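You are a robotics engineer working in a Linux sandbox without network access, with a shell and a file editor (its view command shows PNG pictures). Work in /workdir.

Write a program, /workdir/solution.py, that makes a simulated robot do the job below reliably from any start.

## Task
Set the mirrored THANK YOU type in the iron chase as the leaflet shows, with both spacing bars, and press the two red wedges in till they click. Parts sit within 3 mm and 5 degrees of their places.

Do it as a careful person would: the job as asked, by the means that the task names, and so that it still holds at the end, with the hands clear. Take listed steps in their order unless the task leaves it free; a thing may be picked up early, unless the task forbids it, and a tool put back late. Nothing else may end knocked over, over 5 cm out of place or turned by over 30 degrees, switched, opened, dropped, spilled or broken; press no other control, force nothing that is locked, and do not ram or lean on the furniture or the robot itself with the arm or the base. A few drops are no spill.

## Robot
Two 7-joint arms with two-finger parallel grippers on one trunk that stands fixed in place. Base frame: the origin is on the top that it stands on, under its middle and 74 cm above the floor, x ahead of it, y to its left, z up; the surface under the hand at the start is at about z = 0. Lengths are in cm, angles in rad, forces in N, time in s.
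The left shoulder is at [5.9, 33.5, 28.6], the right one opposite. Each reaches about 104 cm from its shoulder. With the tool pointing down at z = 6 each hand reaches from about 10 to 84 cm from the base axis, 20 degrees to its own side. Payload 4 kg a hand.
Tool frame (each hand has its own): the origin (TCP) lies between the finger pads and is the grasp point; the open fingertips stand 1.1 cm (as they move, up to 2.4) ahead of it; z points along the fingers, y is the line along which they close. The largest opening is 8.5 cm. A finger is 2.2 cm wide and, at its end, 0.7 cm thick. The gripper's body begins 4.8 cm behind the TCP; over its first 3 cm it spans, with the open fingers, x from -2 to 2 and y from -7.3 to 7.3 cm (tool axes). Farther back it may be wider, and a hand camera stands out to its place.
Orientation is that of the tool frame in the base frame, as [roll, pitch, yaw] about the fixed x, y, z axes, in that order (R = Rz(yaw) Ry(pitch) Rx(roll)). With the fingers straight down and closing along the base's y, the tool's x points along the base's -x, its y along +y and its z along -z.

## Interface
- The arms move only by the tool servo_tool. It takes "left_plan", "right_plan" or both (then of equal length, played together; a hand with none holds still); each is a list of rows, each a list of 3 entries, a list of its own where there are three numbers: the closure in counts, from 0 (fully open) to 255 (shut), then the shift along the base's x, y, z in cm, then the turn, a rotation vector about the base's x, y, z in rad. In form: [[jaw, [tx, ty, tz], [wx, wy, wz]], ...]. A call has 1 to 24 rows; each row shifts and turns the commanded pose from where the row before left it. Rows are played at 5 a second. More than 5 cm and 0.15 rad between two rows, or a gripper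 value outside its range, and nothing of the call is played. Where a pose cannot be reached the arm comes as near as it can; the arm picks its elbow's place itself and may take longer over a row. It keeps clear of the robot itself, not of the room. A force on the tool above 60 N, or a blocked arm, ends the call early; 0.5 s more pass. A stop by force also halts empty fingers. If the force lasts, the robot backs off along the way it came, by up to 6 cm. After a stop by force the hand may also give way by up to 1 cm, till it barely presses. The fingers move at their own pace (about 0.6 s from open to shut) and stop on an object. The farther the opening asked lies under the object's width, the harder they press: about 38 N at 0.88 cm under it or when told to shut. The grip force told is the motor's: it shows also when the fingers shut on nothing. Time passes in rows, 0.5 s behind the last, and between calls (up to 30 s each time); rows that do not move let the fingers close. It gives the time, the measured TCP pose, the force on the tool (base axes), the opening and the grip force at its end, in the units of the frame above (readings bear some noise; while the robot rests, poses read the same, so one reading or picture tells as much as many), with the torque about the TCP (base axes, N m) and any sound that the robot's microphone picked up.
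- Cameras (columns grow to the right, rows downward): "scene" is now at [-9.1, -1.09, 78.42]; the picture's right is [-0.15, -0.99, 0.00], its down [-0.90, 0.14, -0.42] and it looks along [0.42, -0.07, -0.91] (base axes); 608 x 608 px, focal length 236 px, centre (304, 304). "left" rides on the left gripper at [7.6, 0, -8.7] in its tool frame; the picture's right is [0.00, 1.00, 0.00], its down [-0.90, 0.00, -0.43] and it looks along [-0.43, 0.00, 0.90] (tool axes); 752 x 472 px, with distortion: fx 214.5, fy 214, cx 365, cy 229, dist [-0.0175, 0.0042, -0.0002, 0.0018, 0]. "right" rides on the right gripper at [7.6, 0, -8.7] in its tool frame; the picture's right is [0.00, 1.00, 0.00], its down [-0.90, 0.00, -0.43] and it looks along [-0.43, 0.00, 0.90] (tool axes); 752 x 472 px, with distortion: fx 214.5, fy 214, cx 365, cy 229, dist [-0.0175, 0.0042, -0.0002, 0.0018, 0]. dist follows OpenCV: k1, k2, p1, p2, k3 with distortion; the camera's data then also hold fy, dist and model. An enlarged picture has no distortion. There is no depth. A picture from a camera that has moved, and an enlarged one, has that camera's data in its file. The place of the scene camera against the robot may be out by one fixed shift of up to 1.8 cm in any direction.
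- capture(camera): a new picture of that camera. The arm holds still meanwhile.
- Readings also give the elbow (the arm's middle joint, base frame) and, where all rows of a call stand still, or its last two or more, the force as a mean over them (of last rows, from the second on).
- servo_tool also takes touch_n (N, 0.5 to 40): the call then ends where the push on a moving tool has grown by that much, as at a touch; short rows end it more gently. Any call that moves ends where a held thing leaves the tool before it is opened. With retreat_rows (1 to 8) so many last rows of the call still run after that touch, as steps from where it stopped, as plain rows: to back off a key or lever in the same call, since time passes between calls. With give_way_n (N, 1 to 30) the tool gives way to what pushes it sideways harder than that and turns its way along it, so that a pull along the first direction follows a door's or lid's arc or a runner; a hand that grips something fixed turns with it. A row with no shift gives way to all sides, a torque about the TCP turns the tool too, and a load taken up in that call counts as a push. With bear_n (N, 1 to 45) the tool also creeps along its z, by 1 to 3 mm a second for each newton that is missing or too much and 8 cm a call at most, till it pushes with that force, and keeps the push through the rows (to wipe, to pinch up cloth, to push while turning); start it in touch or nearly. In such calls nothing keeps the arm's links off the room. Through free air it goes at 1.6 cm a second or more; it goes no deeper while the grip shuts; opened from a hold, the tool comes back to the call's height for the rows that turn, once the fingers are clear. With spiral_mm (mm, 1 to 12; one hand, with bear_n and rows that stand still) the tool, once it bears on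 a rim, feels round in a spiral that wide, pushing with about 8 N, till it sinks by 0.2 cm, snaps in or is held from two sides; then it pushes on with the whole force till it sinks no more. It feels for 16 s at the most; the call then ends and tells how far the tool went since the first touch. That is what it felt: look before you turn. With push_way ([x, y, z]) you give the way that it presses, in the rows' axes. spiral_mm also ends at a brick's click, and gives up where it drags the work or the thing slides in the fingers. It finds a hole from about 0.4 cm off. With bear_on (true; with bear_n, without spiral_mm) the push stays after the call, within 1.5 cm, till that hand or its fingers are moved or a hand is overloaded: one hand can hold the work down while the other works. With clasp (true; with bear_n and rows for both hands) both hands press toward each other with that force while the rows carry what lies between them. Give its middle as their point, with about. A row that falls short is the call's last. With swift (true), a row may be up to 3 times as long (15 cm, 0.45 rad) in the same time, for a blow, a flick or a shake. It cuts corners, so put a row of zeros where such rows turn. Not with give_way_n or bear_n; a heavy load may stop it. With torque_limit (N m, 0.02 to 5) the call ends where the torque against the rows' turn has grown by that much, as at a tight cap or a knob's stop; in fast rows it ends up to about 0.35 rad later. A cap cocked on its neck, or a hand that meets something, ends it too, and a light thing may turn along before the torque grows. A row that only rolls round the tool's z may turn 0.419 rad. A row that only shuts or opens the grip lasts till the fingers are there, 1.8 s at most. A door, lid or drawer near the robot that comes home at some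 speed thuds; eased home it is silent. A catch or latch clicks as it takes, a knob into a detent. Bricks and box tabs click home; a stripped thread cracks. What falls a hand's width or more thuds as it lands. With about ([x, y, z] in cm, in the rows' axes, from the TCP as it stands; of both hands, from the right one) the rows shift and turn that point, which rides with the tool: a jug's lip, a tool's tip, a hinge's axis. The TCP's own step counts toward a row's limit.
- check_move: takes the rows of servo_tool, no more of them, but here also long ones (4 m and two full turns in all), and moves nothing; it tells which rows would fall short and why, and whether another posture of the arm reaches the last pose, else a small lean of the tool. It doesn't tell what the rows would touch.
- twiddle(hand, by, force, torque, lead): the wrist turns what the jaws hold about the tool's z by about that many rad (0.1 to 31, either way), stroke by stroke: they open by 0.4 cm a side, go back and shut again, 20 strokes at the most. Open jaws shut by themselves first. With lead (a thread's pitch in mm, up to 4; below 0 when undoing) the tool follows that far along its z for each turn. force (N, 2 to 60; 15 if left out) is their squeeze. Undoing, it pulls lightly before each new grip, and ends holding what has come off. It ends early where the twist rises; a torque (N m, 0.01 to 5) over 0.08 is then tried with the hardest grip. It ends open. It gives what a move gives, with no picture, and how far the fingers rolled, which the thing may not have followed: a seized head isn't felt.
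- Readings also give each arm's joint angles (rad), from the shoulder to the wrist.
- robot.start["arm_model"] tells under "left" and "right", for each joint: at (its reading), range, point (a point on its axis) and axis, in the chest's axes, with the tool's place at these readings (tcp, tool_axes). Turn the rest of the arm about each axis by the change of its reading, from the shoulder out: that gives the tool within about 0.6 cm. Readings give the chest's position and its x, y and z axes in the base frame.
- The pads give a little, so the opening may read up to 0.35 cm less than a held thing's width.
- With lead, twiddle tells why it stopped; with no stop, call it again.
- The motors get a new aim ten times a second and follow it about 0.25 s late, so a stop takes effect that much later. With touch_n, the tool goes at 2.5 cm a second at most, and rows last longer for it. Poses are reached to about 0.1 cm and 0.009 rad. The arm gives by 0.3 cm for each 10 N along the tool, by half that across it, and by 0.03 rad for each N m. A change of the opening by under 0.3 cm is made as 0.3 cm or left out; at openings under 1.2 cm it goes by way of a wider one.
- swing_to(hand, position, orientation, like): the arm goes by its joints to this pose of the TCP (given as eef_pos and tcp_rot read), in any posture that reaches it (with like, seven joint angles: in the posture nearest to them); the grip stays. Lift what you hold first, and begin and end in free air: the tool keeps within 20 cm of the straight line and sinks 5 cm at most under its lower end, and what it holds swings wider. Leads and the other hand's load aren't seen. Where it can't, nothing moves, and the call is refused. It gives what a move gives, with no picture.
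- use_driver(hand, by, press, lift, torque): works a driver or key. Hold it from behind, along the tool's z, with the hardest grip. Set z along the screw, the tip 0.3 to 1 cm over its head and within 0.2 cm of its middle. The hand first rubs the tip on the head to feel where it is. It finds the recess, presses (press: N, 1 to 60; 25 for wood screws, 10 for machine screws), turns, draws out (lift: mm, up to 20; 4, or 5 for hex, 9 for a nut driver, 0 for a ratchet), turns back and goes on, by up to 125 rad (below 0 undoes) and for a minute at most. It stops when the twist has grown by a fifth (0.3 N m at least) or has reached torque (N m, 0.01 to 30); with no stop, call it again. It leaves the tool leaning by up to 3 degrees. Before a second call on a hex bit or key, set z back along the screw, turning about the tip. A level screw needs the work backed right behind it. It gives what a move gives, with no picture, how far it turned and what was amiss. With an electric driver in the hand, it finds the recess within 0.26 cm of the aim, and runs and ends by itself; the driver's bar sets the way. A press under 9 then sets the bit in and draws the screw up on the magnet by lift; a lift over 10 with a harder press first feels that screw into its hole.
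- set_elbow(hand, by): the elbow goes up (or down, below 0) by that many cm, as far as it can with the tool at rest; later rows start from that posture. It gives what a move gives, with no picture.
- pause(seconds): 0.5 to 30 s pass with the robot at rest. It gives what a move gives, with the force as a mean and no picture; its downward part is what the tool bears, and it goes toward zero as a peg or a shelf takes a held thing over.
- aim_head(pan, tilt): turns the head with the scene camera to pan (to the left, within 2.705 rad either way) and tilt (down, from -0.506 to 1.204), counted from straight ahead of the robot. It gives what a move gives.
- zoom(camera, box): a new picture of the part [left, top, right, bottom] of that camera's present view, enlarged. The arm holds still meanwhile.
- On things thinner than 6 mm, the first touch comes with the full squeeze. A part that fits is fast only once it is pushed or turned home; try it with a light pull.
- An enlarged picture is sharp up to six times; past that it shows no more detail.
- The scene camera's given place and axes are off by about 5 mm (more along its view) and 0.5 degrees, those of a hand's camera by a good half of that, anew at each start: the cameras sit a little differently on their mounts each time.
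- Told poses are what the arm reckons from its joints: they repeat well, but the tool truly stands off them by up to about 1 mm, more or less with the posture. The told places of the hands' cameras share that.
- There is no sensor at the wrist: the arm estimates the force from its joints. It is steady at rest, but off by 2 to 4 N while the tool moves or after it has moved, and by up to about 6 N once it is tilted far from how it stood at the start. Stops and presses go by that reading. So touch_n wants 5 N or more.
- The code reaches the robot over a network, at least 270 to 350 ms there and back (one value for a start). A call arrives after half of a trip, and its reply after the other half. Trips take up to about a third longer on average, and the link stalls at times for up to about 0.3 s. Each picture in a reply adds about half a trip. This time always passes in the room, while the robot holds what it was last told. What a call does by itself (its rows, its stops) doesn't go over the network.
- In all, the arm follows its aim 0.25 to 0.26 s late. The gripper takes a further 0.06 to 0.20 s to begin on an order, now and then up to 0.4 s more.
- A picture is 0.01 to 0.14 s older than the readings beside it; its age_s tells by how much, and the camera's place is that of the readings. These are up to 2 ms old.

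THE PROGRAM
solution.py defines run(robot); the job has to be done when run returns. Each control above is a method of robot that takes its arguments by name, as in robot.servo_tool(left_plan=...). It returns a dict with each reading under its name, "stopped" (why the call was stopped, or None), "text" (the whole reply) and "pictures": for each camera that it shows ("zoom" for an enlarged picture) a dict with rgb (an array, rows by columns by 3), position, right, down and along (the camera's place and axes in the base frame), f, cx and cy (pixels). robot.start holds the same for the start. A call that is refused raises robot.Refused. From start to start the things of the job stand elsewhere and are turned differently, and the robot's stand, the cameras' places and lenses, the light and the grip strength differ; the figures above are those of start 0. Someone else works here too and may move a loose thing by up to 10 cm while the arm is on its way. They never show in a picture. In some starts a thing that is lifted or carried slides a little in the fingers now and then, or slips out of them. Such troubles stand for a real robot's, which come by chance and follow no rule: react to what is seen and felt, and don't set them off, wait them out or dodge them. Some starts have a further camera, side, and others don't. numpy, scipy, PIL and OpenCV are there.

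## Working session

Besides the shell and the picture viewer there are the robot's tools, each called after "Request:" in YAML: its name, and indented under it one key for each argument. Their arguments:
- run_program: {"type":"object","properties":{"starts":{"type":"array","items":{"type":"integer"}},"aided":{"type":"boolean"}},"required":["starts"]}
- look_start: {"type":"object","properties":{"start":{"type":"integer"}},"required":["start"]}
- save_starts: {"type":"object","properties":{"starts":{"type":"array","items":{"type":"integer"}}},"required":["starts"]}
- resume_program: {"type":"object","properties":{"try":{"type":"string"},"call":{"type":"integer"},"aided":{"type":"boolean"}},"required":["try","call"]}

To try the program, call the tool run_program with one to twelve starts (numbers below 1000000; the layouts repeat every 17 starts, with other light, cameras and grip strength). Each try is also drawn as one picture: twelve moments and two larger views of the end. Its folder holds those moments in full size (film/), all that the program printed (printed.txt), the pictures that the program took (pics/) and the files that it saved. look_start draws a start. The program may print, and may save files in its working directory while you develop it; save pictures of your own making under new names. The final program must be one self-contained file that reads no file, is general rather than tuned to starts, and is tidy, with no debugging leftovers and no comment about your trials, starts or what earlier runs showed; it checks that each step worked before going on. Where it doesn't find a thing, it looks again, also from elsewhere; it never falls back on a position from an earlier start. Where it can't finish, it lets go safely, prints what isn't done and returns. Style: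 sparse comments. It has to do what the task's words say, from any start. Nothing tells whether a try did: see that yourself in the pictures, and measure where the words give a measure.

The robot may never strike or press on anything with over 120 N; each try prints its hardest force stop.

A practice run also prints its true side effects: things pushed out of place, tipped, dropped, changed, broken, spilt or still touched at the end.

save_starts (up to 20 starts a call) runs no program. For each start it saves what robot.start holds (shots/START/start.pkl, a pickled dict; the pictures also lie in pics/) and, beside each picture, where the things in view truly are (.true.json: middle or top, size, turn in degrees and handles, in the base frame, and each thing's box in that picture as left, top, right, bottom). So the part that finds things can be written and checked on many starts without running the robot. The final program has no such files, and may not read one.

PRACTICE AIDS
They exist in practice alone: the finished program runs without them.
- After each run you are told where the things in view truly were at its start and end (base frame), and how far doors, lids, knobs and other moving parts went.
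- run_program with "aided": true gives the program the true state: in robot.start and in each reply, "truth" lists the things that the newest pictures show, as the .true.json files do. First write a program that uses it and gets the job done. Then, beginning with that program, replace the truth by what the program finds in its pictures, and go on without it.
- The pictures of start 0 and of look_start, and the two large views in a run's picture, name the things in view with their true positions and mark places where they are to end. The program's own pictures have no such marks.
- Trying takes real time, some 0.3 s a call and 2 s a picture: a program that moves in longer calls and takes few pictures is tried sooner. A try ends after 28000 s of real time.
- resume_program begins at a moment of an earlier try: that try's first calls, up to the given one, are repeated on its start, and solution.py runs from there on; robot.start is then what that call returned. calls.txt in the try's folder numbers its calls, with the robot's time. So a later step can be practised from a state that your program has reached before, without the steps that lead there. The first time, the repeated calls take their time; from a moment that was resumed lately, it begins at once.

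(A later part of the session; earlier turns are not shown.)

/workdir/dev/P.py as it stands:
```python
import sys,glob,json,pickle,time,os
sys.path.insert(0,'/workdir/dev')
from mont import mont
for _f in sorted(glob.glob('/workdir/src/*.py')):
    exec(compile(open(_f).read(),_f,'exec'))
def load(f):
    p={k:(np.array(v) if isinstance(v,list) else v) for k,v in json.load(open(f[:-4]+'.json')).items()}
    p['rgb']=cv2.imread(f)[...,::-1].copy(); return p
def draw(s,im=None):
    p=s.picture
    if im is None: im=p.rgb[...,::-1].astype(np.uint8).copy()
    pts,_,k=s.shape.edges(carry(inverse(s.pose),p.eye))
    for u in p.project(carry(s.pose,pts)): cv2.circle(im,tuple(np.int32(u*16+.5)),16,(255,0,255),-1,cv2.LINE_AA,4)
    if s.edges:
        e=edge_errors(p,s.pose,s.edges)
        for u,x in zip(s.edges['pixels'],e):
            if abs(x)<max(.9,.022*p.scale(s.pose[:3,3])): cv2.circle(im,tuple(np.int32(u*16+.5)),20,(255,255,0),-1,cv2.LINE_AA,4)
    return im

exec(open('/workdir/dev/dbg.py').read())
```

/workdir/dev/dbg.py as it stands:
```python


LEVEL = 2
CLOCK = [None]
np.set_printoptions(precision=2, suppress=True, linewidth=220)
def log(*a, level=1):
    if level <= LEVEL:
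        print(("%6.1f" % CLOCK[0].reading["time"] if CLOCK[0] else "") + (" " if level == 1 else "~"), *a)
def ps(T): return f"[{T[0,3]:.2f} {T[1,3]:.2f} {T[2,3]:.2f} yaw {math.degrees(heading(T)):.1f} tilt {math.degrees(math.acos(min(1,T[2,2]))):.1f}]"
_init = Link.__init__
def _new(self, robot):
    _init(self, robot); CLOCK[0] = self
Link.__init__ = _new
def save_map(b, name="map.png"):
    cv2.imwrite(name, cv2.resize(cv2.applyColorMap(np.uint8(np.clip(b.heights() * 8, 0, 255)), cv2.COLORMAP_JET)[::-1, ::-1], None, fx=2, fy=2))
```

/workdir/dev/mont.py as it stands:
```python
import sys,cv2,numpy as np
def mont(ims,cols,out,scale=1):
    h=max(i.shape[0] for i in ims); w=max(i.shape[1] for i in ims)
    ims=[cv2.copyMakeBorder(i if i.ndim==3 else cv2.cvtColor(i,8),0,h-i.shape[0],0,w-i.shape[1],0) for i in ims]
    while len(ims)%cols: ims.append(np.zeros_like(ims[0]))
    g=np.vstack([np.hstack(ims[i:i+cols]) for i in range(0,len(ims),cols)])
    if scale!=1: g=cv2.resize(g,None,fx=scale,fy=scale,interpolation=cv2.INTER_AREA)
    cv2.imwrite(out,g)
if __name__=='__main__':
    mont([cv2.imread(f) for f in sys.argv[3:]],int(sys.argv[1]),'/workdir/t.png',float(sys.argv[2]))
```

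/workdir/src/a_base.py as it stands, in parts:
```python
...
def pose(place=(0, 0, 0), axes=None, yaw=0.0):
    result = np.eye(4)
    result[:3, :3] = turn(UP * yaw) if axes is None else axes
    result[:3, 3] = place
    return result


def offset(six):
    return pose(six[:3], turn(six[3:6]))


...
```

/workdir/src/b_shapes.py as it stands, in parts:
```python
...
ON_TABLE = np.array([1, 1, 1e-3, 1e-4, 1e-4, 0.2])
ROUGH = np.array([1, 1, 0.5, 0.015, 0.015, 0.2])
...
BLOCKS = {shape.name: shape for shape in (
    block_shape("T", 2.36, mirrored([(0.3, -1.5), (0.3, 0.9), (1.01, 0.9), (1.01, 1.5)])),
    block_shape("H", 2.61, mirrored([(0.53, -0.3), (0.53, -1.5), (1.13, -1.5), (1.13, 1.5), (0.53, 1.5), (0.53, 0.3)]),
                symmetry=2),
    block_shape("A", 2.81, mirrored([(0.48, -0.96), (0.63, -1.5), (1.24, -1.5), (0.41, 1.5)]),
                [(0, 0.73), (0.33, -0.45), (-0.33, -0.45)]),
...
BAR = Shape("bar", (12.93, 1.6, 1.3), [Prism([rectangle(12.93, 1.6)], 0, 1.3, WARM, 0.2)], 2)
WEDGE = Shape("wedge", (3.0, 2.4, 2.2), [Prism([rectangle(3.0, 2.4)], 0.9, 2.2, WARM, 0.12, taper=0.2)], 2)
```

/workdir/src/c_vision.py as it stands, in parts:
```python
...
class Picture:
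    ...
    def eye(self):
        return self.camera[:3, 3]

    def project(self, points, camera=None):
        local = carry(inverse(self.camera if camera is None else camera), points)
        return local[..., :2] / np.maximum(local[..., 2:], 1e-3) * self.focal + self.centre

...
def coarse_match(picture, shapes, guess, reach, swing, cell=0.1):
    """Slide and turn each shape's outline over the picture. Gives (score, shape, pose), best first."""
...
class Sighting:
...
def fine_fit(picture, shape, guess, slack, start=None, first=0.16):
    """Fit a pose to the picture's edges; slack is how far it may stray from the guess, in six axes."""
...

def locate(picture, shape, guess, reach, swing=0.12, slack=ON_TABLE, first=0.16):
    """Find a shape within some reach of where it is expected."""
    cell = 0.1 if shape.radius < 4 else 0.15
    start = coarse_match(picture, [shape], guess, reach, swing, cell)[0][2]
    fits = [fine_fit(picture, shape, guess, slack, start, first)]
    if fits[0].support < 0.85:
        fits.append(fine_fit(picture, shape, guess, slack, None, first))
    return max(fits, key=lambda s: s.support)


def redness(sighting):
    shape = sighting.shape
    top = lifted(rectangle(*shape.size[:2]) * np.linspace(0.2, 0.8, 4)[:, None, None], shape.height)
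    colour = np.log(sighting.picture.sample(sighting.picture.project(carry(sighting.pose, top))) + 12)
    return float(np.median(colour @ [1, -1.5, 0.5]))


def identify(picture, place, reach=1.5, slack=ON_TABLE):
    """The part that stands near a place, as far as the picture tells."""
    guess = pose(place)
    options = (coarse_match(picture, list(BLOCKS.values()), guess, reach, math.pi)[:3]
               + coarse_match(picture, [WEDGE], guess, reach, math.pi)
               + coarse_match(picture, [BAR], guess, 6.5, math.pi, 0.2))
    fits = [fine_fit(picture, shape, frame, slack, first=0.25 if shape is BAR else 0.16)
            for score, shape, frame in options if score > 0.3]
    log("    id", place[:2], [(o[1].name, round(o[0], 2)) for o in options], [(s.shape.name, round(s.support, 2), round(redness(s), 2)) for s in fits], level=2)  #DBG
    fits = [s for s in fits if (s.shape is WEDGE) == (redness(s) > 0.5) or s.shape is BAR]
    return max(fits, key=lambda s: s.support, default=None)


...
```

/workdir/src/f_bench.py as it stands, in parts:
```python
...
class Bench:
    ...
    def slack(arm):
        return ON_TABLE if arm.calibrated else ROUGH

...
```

```bash
cd /workdir; cat dev/e5.py; ls runs; cat runs/009_start0/printed.txt | head -80; cat dev/g11.py
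```

```text
def tool(p,psi,pitch=0): return pose(p,turn(UP*psi)@POINT_DOWN@turn([0,pitch,0]))
def run(robot):
    np.set_printoptions(precision=2,suppress=True,linewidth=200)
    k=Link(robot); L,R=Arm(k,'left'),Arm(k,'right')
    def err(t=''):
        print(f'{t:12s}','t',k.reading['time'],10*(L.pose[:3,3]-L.aim[:3,3]),1000*rotvec(L.pose[:3,:3]@L.aim[:3,:3].T),'F',L.force,k.reading['stopped'])
    R.move(tool((28,-61,35),-.9))
    home=tool((33,-1,12),0)
    L.move(home); err('long')
    rng=np.random.default_rng(1)
    def wig():
        e=[]
        for i in range(4):
            L.play([shifted(home,rng.normal(0,.7,3))]); e.append(10*(L.pose[:3,3]-L.aim[:3,3]))
        print('   mean',np.mean(e,0))
    wig()
    for name,g in (('down',tool((33,-1,7),0)),('far',tool((45,-12,9),0)),('spin',tool((33,-1,12),-2.6)),('spin2',tool((33,-1,12),1.2)),('near',tool((20,8,9),-1)),('right',tool((14,-18,9),-1))):
        for rep in range(2):
            L.move(g); err(name); L.move(home); err('  home')
        wig()
    L.look_at([[33,-1,0]]); wig()
    # stiffness on the table
    L.grip(0); L.move(tool((28,1,3.5),0)); err('above')
    L.move(tool((28,1,2),0),step=.2,touch_n=5); print(L.pose[2,3],L.force)
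    for i in range(8):
        L.play([shifted(L.aim,[0,0,-.15])]); err('press')
    for i in range(4):
        L.play([shifted(L.aim,[0,.15,0])]); err('side')
    for i in range(4):
        L.play([shifted(L.aim,[.15,0,0])]); err('side')
    L.move(shifted(L.aim,[0,0,4])); err('up')
002_start4
003_start4
004_start13
006_start5
007_start4
008_start4
009_start0
009_start9
   0.0~     chase? [ 37.88 -28.76] 0.19903796911239624
   0.0    chase None
   0.0~     chase? [34.99 -3.7 ] 0.7542007565498352
   0.0    chase ('[33.99 -4.07 -0.16 yaw -180.0 tilt 0.0]', 0.9052718281745911)
   0.0~     id [22.82 11.18] [('H', 0.66), ('heart', 0.57), ('U', 0.56), ('wedge', 0.53), ('bar', 0.27)] [('H', 0.98, 0.05), ('heart', 0.69, 0.05), ('U', 0.67, 0.04), ('wedge', 0.43, 0.03)]
   0.0    found H [23.39 11.78 0.00 yaw -13.4 tilt 0.0] 0.98
   0.0~     id [21.36 24.32] [('K', 0.71), ('heart', 0.6), ('star', 0.57), ('wedge', 0.6), ('bar', 0.34)] [('K', 0.9, 0.04), ('heart', 0.57, 0.03), ('star', 0.72, 0.04), ('wedge', 0.59, 0.06), ('bar', 0.21, -0.11)]
   0.0    found K [21.45 24.48 0.00 yaw -148.1 tilt 0.0] 0.9
   0.0~     id [27.69 19.94] [('star', 0.74), ('heart', 0.67), ('Y', 0.51), ('wedge', 0.61), ('bar', 0.24)] [('star', 0.91, 0.02), ('heart', 0.62, 0.02), ('Y', 0.48, 0.03), ('wedge', 0.63, 0.03)]
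   0.0    found star [27.27 20.36 0.00 yaw -167.3 tilt 0.0] 0.91
   0.0~     id [32.56 15.56] [('N', 0.68), ('H', 0.6), ('Y', 0.53), ('wedge', 0.55), ('bar', 0.27)] [('N', 0.99, 0.05), ('H', 0.74, 0.06), ('Y', 0.63, 0.05), ('wedge', 0.58, 0.05)]
   0.0    found N [33.03 16.18 0.00 yaw -31.4 tilt 0.0] 0.99
   0.0~     id [ 29.64 -29.23] [('heart', 0.44), ('star', 0.44), ('T', 0.39), ('wedge', 0.85), ('bar', 0.34)] [('heart', 0.31, 0.93), ('star', 0.4, 0.92), ('T', 0.24, 0.93), ('wedge', 0.86, 0.93), ('bar', 0.21, -0.24)]
   0.0    found wedge [29.88 -28.55 0.00 yaw 2.2 tilt 0.0] 0.86
   0.0~     id [ 38.4  -21.44] [('heart', 0.74), ('star', 0.6), ('Y', 0.5), ('wedge', 0.61), ('bar', 0.21)] [('heart', 1.0, 0.01), ('star', 0.58, 0.01), ('Y', 0.51, 0.01), ('wedge', 0.63, 0.04)]
   0.0    found heart [38.30 -20.73 0.00 yaw -176.1 tilt 0.0] 1.0
   0.0~     id [ 46.19 -29.71] [('U', 0.68), ('O', 0.56), ('heart', 0.53), ('wedge', 0.64), ('bar', 0.29)] [('U', 0.95, 0.04), ('O', 0.72, 0.04), ('heart', 0.69, 0.03), ('wedge', 0.76, 0.05)]
   0.0    found U [45.96 -30.15 0.00 yaw -119.3 tilt 0.0] 0.95
   0.0~     id [ 21.36 -16.57] [('Y', 0.69), ('heart', 0.55), ('star', 0.53), ('wedge', 0.47), ('bar', 0.3)] [('Y', 0.92, 0.02), ('heart', 0.52, 0.03), ('star', 0.49, 0.02), ('wedge', 0.7, 0.04)]
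   0.0    found Y [21.16 -15.32 0.00 yaw -171.9 tilt 0.0] 0.92
   0.0~     id [ 33.53 -37.02] [('heart', 0.34), ('T', 0.3), ('star', 0.29), ('wedge', 0.48), ('bar', 0.44)] [('heart', 0.34, 0.39), ('wedge', 0.42, 0.38), ('bar', 0.35, 0.01)]
   0.0~     id [ 40.35 -36.53] [('heart', 0.37), ('star', 0.32), ('Y', 0.3), ('wedge', 0.45), ('bar', 0.44)] [('heart', 0.48, 0.09), ('star', 0.34, 0.07), ('Y', 0.4, 0.11), ('wedge', 0.58, 0.05), ('bar', 0.53, 0.01)]
   0.0~     id [ 26.23 -37.02] [('heart', 0.35), ('star', 0.33), ('T', 0.32), ('wedge', 0.46), ('bar', 0.34)] [('heart', 0.34, -0.43), ('star', 0.34, -0.44), ('T', 0.32, -0.44), ('wedge', 0.48, -0.44), ('bar', 0.29, -0.46)]
   0.0~     id [47.16 -2.94] [('heart', 0.43), ('star', 0.42), ('T', 0.39), ('wedge', 0.85), ('bar', 0.34)] [('heart', 0.23, 0.97), ('star', 0.43, 0.95), ('T', 0.39, 0.98), ('wedge', 0.99, 0.98), ('bar', 0.42, -0.0)]
   0.0    found wedge [46.70 -2.41 0.00 yaw -39.9 tilt 0.0] 0.99
   0.0~     id [41.32 12.15] [('heart', 0.27), ('U', 0.26), ('star', 0.26), ('wedge', 0.35), ('bar', 0.6)] [('wedge', 0.41, 0.22), ('bar', 0.58, 0.24)]
   0.0~     id [46.68 13.61] [('U', 0.27), ('O', 0.25), ('K', 0.24), ('wedge', 0.36), ('bar', 0.56)] [('wedge', 0.5, 0.19), ('bar', 0.93, 0.23)]
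   0.0    found bar [41.33 16.48 0.00 yaw -88.4 tilt 0.0] 0.93
   0.0~     id [ 55.92 -10.73] [('Y', 0.27), ('K', 0.27), ('star', 0.27), ('wedge', 0.31), ('bar', 0.35)] [('wedge', 0.3, 0.22), ('bar', 0.24, 0.03)]
   0.0~     id [47.65 20.43] [('U', 0.27), ('K', 0.25), ('heart', 0.25), ('wedge', 0.33), ('bar', 0.71)] [('wedge', 0.42, 0.21), ('bar', 1.0, 0.24)]
   0.0    found bar [47.21 17.56 0.00 yaw 80.5 tilt 0.0] 1.0
   0.0~     id [53.   28.71] [('heart', 0.16), ('U', 0.16), ('A', 0.15), ('wedge', 0.25), ('bar', 0.46)] [('bar', 0.63, 0.25)]
   0.0~     id [ 69.07 -19.98] [('U', 0.19), ('heart', 0.19), ('K', 0.18), ('wedge', 0.21), ('bar', 0.33)] [('bar', 0.47, 0.0)]
   0.0~     id [ 63.23 -16.08] [('T', 0.31), ('U', 0.3), ('K', 0.28), ('wedge', 0.32), ('bar', 0.38)] [('T', 0.36, 0.01), ('U', 0.29, 0.02), ('wedge', 0.44, 0.0), ('bar', 0.29, 0.06)]
   0.0~     id [ 49.6  -36.53] [('heart', 0.41), ('H', 0.38), ('U', 0.38), ('wedge', 0.45), ('bar', 0.45)] [('heart', 0.51, 0.16), ('H', 0.37, 0.15), ('U', 0.41, 0.16), ('wedge', 0.41, 0.1), ('bar', 0.34, 0.11)]
   0.0~     id [20.87 44.28] [('heart', 0.19), ('T', 0.18), ('Y', 0.18), ('wedge', 0.25), ('bar', 0.36)] [('bar', 0.36, 0.08)]
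   0.0~     id [ 25.36 -45.05] [('heart', 0.24), ('star', 0.22), ('T', 0.21), ('wedge', 0.28), ('bar', 0.26)] []
   0.0~     id [ 33.15 -37.26] [('heart', 0.31), ('star', 0.28), ('T', 0.26), ('wedge', 0.38), ('bar', 0.31)] [('heart', 0.21, 0.31), ('wedge', 0.31, 0.31), ('bar', 0.3, 0.0)]
   0.0~     id [ 33.15 -51.86] [('T', 0.25), ('heart', 0.23), ('A', 0.23), ('wedge', 0.2), ('bar', 0.3)] [('bar', 0.28, -0.0)]
   0.0~     id [ 33.63 -45.05] [('heart', 0.44), ('star', 0.4), ('Y', 0.38), ('wedge', 0.5), ('bar', 0.43)] [('heart', 0.25, 0.91), ('star', 0.21, 0.92), ('Y', 0.16, 0.93), ('wedge', 0.33, 0.92), ('bar', 0.51, 0.0)]
   0.0~     id [ 40.45 -51.38] [('heart', 0.27), ('star', 0.25), ('T', 0.23), ('wedge', 0.39), ('bar', 0.42)] [('wedge', 0.48, 0.06), ('bar', 0.51, 0.01)]
   0.0~     id [ 31.2  -60.14] [('H', 0.15), ('U', 0.15), ('K', 0.14), ('wedge', 0.18), ('bar', 0.18)] []
   0.0~     id [ 37.53 -78.63] [('heart', 0.27), ('star', 0.25), ('Y', 0.23), ('wedge', 0.36), ('bar', 0.29)] [('wedge', 0.37, 0.03)]
   0.0~     id [ 43.37 -78.63] [('heart', 0.28), ('star', 0.25), ('T', 0.24), ('wedge', 0.39), ('bar', 0.3)] [('wedge', 0.38, 0.02)]
   0.0~     id [ 30.71 -67.92] [('heart', 0.13), ('K', 0.12), ('T', 0.12), ('wedge', 0.17), ('bar', 0.28)] []
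   0.0~     id [ 33.15 -68.9 ] [('Y', 0.14), ('heart', 0.14), ('star', 0.13), ('wedge', 0.18), ('bar', 0.31)] [('bar', 0.19, -0.28)]
   0.0~     id [ 36.07 -67.92] [('K', 0.15), ('T', 0.14), ('H', 0.14), ('wedge', 0.17), ('bar', 0.16)] []
   0.0~     id [ 38.01 -65.49] [('K', 0.15), ('T', 0.14), ('N', 0.14), ('wedge', 0.17), ('bar', 0.16)] []
   0.0~     id [ 25.85 -78.63] [('T', 0.32), ('U', 0.28), ('star', 0.27), ('wedge', 0.47), ('bar', 0.42)] [('T', 0.23, -0.31), ('wedge', 0.31, -0.3), ('bar', 0.36, -0.31)]
   0.0~     id [ 69.16 -43.59] [('heart', 0.26), ('star', 0.23), ('Y', 0.23), ('wedge', 0.33), ('bar', 0.37)] [('wedge', 0.63, 0.03), ('bar', 0.23, 0.03)]
   0.0~     id [ 55.53 -44.56] [('heart', 0.26), ('star', 0.23), ('T', 0.22), ('wedge', 0.33), ('bar', 0.36)] [('wedge', 0.53, 0.03), ('bar', 0.45, 0.03)]
   0.0~     id [ 63.8  -44.08] [('heart', 0.15), ('Y', 0.15), ('T', 0.14), ('wedge', 0.17), ('bar', 0.38)] [('bar', 0.26, 0.03)]
   0.0~     id [ 49.21 -52.84] [('heart', 0.31), ('star', 0.26), ('T', 0.25), ('wedge', 0.42), ('bar', 0.45)] [('heart', 0.29, 0.18), ('wedge', 0.3, 0.19), ('bar', 0.94, 0.03)]
   0.0    found bar [54.91 -49.84 0.00 yaw -89.8 tilt 0.0] 0.94
   0.0~     id [ 49.69 -37.26] [('heart', 0.37), ('star', 0.36), ('Y', 0.31), ('wedge', 0.48), ('bar', 0.46)] [('heart', 0.41, 0.08), ('star', 0.44, 0.08), ('Y', 0.39, 0.06), ('wedge', 0.64, 0.04), ('bar', 0.34, 0.01)]
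   0.0~     id [ 37.53 -61.6 ] [('U', 0.13), ('H', 0.12), ('K', 0.12), ('wedge', 0.16), ('bar', 0.22)] []
   0.0~     id [ 40.45 -37.26] [('heart', 0.33), ('star', 0.3), ('T', 0.28), ('wedge', 0.44), ('bar', 0.43)] [('heart', 0.32, 0.01), ('wedge', 0.46, 0.0), ('bar', 0.51, 0.0)]
   0.0~     id [ 54.56 -10.99] [('heart', 0.24), ('Y', 0.23), ('T', 0.23), ('wedge', 0.31), ('bar', 0.39)] [('wedge', 0.43, -0.01), ('bar', 0.52, 0.02)]
   0.0~     id [ 61.86 -10.99] [('heart', 0.2), ('K', 0.19), ('T', 0.19), ('wedge', 0.26), ('bar', 0.38)] [('bar', 0.52, 0.02)]
   0.0~     id [ 75.   -14.88] [('heart', 0.13), ('star', 0.13), ('T', 0.12), ('wedge', 0.19), ('bar', 0.35)] [('bar', 0.46, 0.04)]
   0.0~    go right [ 25.8  -55.56  44.  ] cost 0.0 top 44.0
  35.5~    miss [-0.4 -0.2 -0.5] [-1.61 -0.01 -0.74  1.44 -0.01  1.71  0.02]
  35.5~    go left [41.65 28.   33.  ] cost 0.0 top 33.0
  43.1~    miss [0.1 0.1 0.6] [-0.02  0.13 -0.17  1.64  0.02  1.37 -0.02]
  43.1   view left [41.65 28.   33.  ]
  43.1~     id [12.49 -4.16] [('T', 0.7), ('star', 0.54), ('heart', 0.53), ('wedge', 0.62), ('bar', 0.26)] [('T', 0.85, 0.0), ('star', 0.57, 0.0), ('heart', 0.52, 0.01), ('wedge', 0.67, -0.01)]
  43.1    found T [13.51 -4.08 0.00 yaw 67.5 tilt 0.0] 0.85
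  43.1~     id [17.85 30.89] [('O', 0.71), ('U', 0.61), ('heart', 0.58), ('wedge', 0.53), ('bar', 0.3)] [('O', 0.87, 0.01), ('U', 0.62, 0.02), ('heart', 0.62, 0.01), ('wedge', 0.49, 0.03), ('bar', 0.16, -0.04)]
  43.1    found O [17.57 30.42 0.00 yaw 47.2 tilt 0.0] 0.87
  43.1~     id [21.74 45.01] [('heart', 0.16), ('star', 0.15), ('T', 0.14), ('wedge', 0.24), ('bar', 0.4)] [('bar', 0.46, 0.08)]
  43.1~     id [ 9.57 34.3 ] [('star', 0.11), ('heart', 0.11), ('T', 0.1), ('wedge', 0.18), ('bar', 0.22)] []
  43.1~     id [ 8.6  30.41] [('U', 0.08), ('heart', 0.07), ('star', 0.07), ('wedge', 0.12), ('bar', 0.24)] []
  43.1~     id [ 57.28 -14.38] [('T', 0.35), ('Y', 0.34), ('N', 0.34), ('wedge', 0.35), ('bar', 0.35)] [('T', 0.4, 0.01), ('Y', 0.27, 0.09), ('N', 0.32, 0.08), ('wedge', 0.4, 0.08), ('bar', 0.29, 0.04)]
  43.1~     id [-6.01 24.08] [('T', 0.23), ('heart', 0.22), ('Y', 0.22), ('wedge', 0.28), ('bar', 0.38)] [('bar', 0.58, 0.23)]
  43.1~     id [-4.06 38.68] [('K', 0.21), ('U', 0.21), ('H', 0.21), ('wedge', 0.22), ('bar', 0.37)] [('bar', 0.39, 0.09)]
  43.1~     id [63.61 30.41] [('Y', 0.17), ('T', 0.17), ('A', 0.16), ('wedge', 0.16), ('bar', 0.27)] []
  43.1~     id [52.9  28.94] [('heart', 0.19), ('T', 0.18), ('star', 0.17), ('wedge', 0.27), ('bar', 0.27)] []
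  43.1~     id [65.56 44.52] [('heart', 0.2), ('T', 0.19), ('star', 0.19), ('wedge', 0.27), ('bar', 0.41)] [('bar', 0.41, 0.11)]
  43.1~    go left [32.61  8.74 33.  ] cost 0.0 top 33.0
  54.0~    miss [-0.42  0.07  0.05] [ 0.34  0.15 -0.46  1.64  0.07  1.37 -0.07]
from P import *
def go(f,C,out):
    p=Picture(load(f)); tool=p.told@inverse(pose((7.6,0,-8.7),np.array([[0,1,0],[-0.903,0,-0.43],[-0.43,0,0.903]]).T))
    p.hide([carry(tool,s) for s in finger_solids(8.52)])
    s=locate(p,CHASE,C,1.2,.05,ROUGH,.25); print(ps(s.pose),s.support)
    cv2.imwrite(out,draw(s))
f=sorted(glob.glob('runs/009_start9/pics/*zoom.png'))
go(f[-1],pose((33.47,47,0),yaw=math.radians(-95.4)),'/tmp/a.png')
f=sorted(glob.glob('runs/009_start0/pics/*zoom.png'))
for i in (2,3,4): go(f[-i],pose((33.99,-4.07,0),yaw=math.pi),f'/tmp/a{i}.png')
```

View /workdir/start0/pics/000_scene.png

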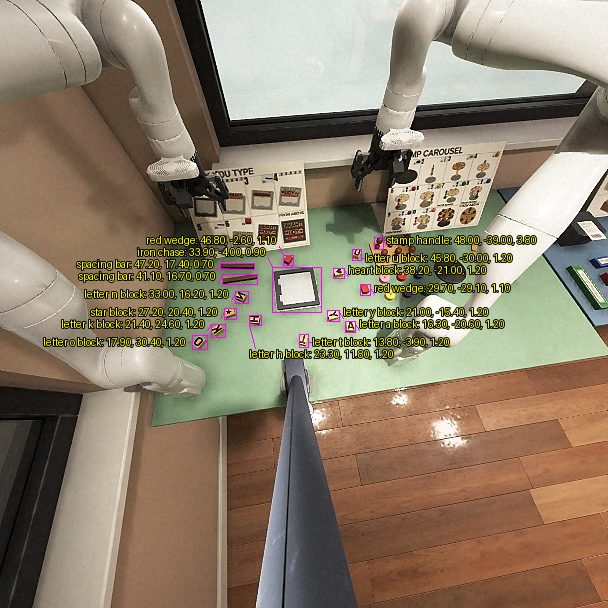

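```bash
cd /workdir; ls runs/009_start0/pics | tail -5; cat shots/0/pics/*scene*.true.json | head -c 3000
```

```text
063_zoom.png
067_scene.json
067_scene.png
068_zoom.json
068_zoom.png
{"time_s": 0.0, "things": [{"name": "iron chase", "centre": [33.9, -4.0, 0.9], "size": [16.8, 16.2, 1.8], "yaw": 180.0, "tilt": 0, "foot_top_z": [0.0, 1.8], "box": [272, 267, 321, 312]}, {"name": "letter t block", "centre": [13.8, -3.9, 1.2], "size": [2.4, 3.4, 2.3], "yaw": 67.0, "tilt": 0, "foot_top_z": [0.0, 2.3], "box": [299, 334, 308, 347]}, {"name": "letter h block", "centre": [23.3, 11.8, 1.2], "size": [2.6, 3.4, 2.3], "yaw": -14.0, "tilt": 0, "foot_top_z": [0.0, 2.3], "box": [249, 315, 261, 325]}, {"name": "letter a block", "centre": [16.3, -20.6, 1.2], "size": [2.8, 3.4, 2.3], "yaw": -99.0, "tilt": 0, "foot_top_z": [0.0, 2.3], "box": [345, 321, 355, 332]}, {"name": "letter n block", "centre": [33.0, 16.2, 1.2], "size": [2.7, 3.4, 2.3], "yaw": -32.0, "tilt": 0, "foot_top_z": [0.0, 2.3], "box": [235, 291, 248, 303]}, {"name": "letter k block", "centre": [21.4, 24.6, 1.2], "size": [2.5, 3.4, 2.3], "yaw": -148.0, "tilt": 0, "foot_top_z": [0.0, 2.3], "box": [211, 324, 225, 337]}, {"name": "star block", "centre": [27.2, 20.4, 1.2], "size": [2.5, 3.4, 2.3], "yaw": -167.0, "tilt": 0, "foot_top_z": [0.0, 2.3], "box": [224, 308, 236, 319]}, {"name": "letter y block", "centre": [21.0, -15.4, 1.2], "size": [2.8, 3.4, 2.3], "yaw": -172.0, "tilt": 0, "foot_top_z": [0.0, 2.3], "box": [327, 310, 339, 321]}, {"name": "letter o block", "centre": [17.9, 30.4, 1.2], "size": [2.6, 3.4, 2.3], "yaw": 47.0, "tilt": 0, "foot_top_z": [0.0, 2.3], "box": [192, 335, 207, 349]}, {"name": "letter u block", "centre": [45.8, -30.0, 1.2], "size": [2.4, 3.4, 2.3], "yaw": -119.0, "tilt": 0, "foot_top_z": [0.0, 2.3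], "box": [352, 249, 361, 260]}, {"name": "heart block", "centre": [38.2, -21.0, 1.2], "size": [2.6, 3.4, 2.3], "yaw": -176.0, "tilt": 0, "foot_top_z": [0.0, 2.3], "box": [333, 268, 344, 278]}, {"name": "spacing bar", "centre": [41.1, 16.7, 0.7], "size": [12.9, 1.6, 1.3], "yaw": -88.0, "tilt": 0, "foot_top_z": [0.0, 1.3], "box": [222, 274, 257, 284]}, {"name": "spacing bar", "centre": [47.2, 17.4, 0.7], "size": [12.9, 1.6, 1.3], "yaw": -100.0, "tilt": 0, "foot_top_z": [0.0, 1.3], "box": [220, 263, 254, 269]}, {"name": "red wedge", "centre": [29.7, -29.1, 1.1], "size": [3.0, 2.4, 2.2], "yaw": 3.0, "tilt": 0, "foot_top_z": [0.0, 2.2], "box": [360, 284, 370, 295]}, {"name": "red wedge", "centre": [46.8, -2.6, 1.1], "size": [3.0, 2.4, 2.2], "yaw": -40.0, "tilt": 0, "foot_top_z": [0.0, 2.2], "box": [283, 255, 293, 265]}, {"name": "stamp handle", "centre": [48.0, -39.0, 3.8], "size": [2.5, 2.5, 5.6], "yaw": 90.0, "tilt": 0, "foot_top_z": [1.0, 6.6], "box": [374, 237, 383, 249]}]}
```

```bash
cd /workdir; python dev/mont.py 1 1 runs/009_start0/pics/068_zoom.png; ls runs/009_start9/pics | tail -3; ls runs/*/pics | wc -l
```

```text
055_zoom.png
060_zoom.json
060_zoom.png
411
```

View /workdir/runs/009_start0/pics/068_zoom.png

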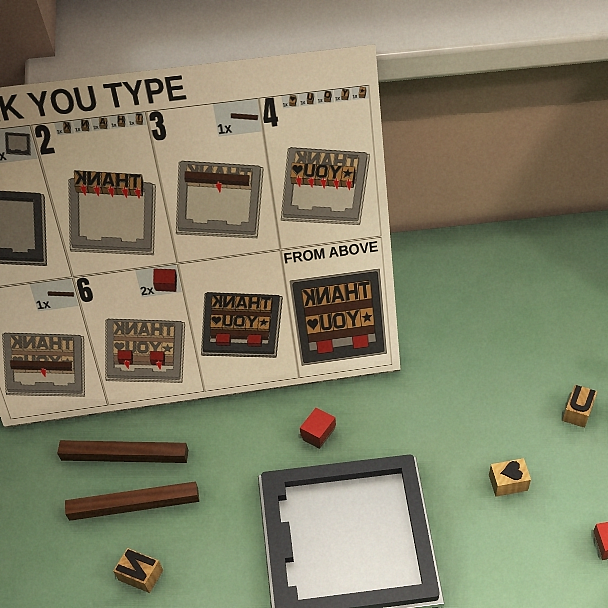

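```bash
cd /workdir; python - <<'EOF'
import re
p='src/c_vision.py'; s=open(p).read()
old=s[s.index("\n\ndef locate("):s.index("def redness(")]
new='''
def locate(picture, shape, guess, reach, swing=0.12, slack=ON_TABLE, first=0.16):
    """Find a shape within some reach of where it is expected, trying other heights and leans if need be."""
    cell = 0.1 if shape.radius < 4 else 0.15
    leads = [sign * slack[k] * np.eye(6)[k] for k in (2, 3, 4) if slack[k] > 0.1 for sign in (-1, 1)]
    fits = [fine_fit(picture, shape, guess, slack, None, first)]
    for lead in [np.zeros(6)] + leads:
        start = coarse_match(picture, [shape], guess @ offset(lead), reach, swing, cell)[0][2]
        fits.append(fine_fit(picture, shape, guess, slack, start, first))
        if max(s.support for s in fits) >= 0.85:
            break
    return max(fits, key=lambda s: s.support)


'''
s=s.replace(old,new)
s=s.replace("fits = [s for s in fits if (s.shape is WEDGE) == (redness(s) > 0.5) or s.shape is BAR]",
"fits = [s for s in fits if (0.08 < redness(s) < 0.5 if s.shape is BAR else (s.shape is WEDGE) == (redness(s) > 0.5))]")
open(p,'w').write(s)
EOF
cat > dev/g12.py <<'EOF'
from P import *
# redness of true parts in the start pictures
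res={}
for n in range(37):
    st=pickle.load(open(f'shots/{n}/start.pkl','rb'))
    for side in ('left','right'):
        tr=json.load(open(glob.glob(f'shots/{n}/pics/*{side}.true.json')[0]))['things']
        p=Picture(st['pictures'][side])
        for t in tr:
            sh=BAR if 'bar' in t['name'] else WEDGE if 'wedge' in t['name'] else BLOCKS['H'] if 'block' in t['name'] else None
            if sh is None: continue
            fr=pose([*t['centre'][:2],0],yaw=math.radians(t['yaw']))
            px=p.project(fr[:3,3])
            if np.linalg.norm(px-p.centre)>170 or (px[1]>230 and abs(px[0]-365)<150): continue
            s=locate(p,sh,fr,1.0,slack=ROUGH) if sh.name!='H' else Sighting(sh,fr,1,p,None)
            if s.support>.6: res.setdefault(sh.name,[]).append((round(redness(s),2),n))
for k,v in res.items(): v.sort(); print(k,len(v),v[:8],v[-8:])
EOF
python dev/g12.py; python dev/g11.py
```

```text
H 169 [(-0.16, 26), (-0.09, 1), (-0.09, 11), (-0.09, 13), (-0.09, 25), (-0.08, 1), (-0.07, 10), (-0.07, 12)] [(0.1, 4), (0.1, 22), (0.1, 22), (0.11, 20), (0.13, 19), (0.13, 22), (0.18, 4), (0.19, 4)]
bar 45 [(0.13, 7), (0.15, 21), (0.16, 6), (0.17, 35), (0.19, 35), (0.2, 1), (0.2, 18), (0.2, 36)] [(0.28, 17), (0.28, 17), (0.28, 22), (0.28, 29), (0.3, 12), (0.32, 33), (0.34, 33), (0.4, 4)]
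wedge 45 [(0.15, 0), (0.16, 34), (0.18, 1), (0.29, 15), (0.42, 35), (0.45, 30), (0.46, 23), (0.67, 4)] [(0.93, 25), (0.95, 13), (1.01, 21), (1.01, 34), (1.02, 16), (1.05, 0), (1.07, 17), (1.09, 4)]
[33.63 46.70 0.51 yaw -95.5 tilt 0.2] 0.8749999403953552
[33.76 -4.15 -0.09 yaw -180.0 tilt 0.2] 0.8509441614151001
[33.79 -3.91 -0.07 yaw -180.0 tilt 0.2] 0.8513569831848145
[33.95 -4.13 -0.07 yaw -180.0 tilt 0.2] 0.9082568287849426
```

```bash
cd /workdir; cat > dev/g13.py <<'EOF'
from P import *
ims=[]
for n in (0,34,1,15,35,30,23):
    st=pickle.load(open(f'shots/{n}/start.pkl','rb'))
    for side in ('left','right'):
        tr=json.load(open(glob.glob(f'shots/{n}/pics/*{side}.true.json')[0]))['things']
        p=Picture(st['pictures'][side])
        for t in tr:
            if 'wedge' not in t['name']: continue
            fr=pose([*t['centre'][:2],0],yaw=math.radians(t['yaw']))
            px=p.project(fr[:3,3])
            if np.linalg.norm(px-p.centre)>170 or (px[1]>230 and abs(px[0]-365)<150): continue
            s=locate(p,WEDGE,fr,1.0,slack=ROUGH)
            if s.support>.6 and redness(s)<.6:
                u,v=np.int32(px); im=cv2.resize(p.rgb[v-20:v+20,u-20:u+20,::-1].astype(np.uint8),None,fx=5,fy=5)
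                cv2.putText(im,f'{n} {redness(s):.2f} {s.support:.2f}',(2,14),0,.5,(255,0,0)); ims.append(im); print(n,side,px)
mont(ims,4,'t.png')
EOF
python dev/g13.py
```

```text
0 right [361.39  63.54]
34 right [368.3   67.34]
1 right [353.64  68.27]
15 right [368.29  67.25]
35 right [316.59 117.71]
30 right [358.01 124.59]
23 right [365.77 160.  ]
```

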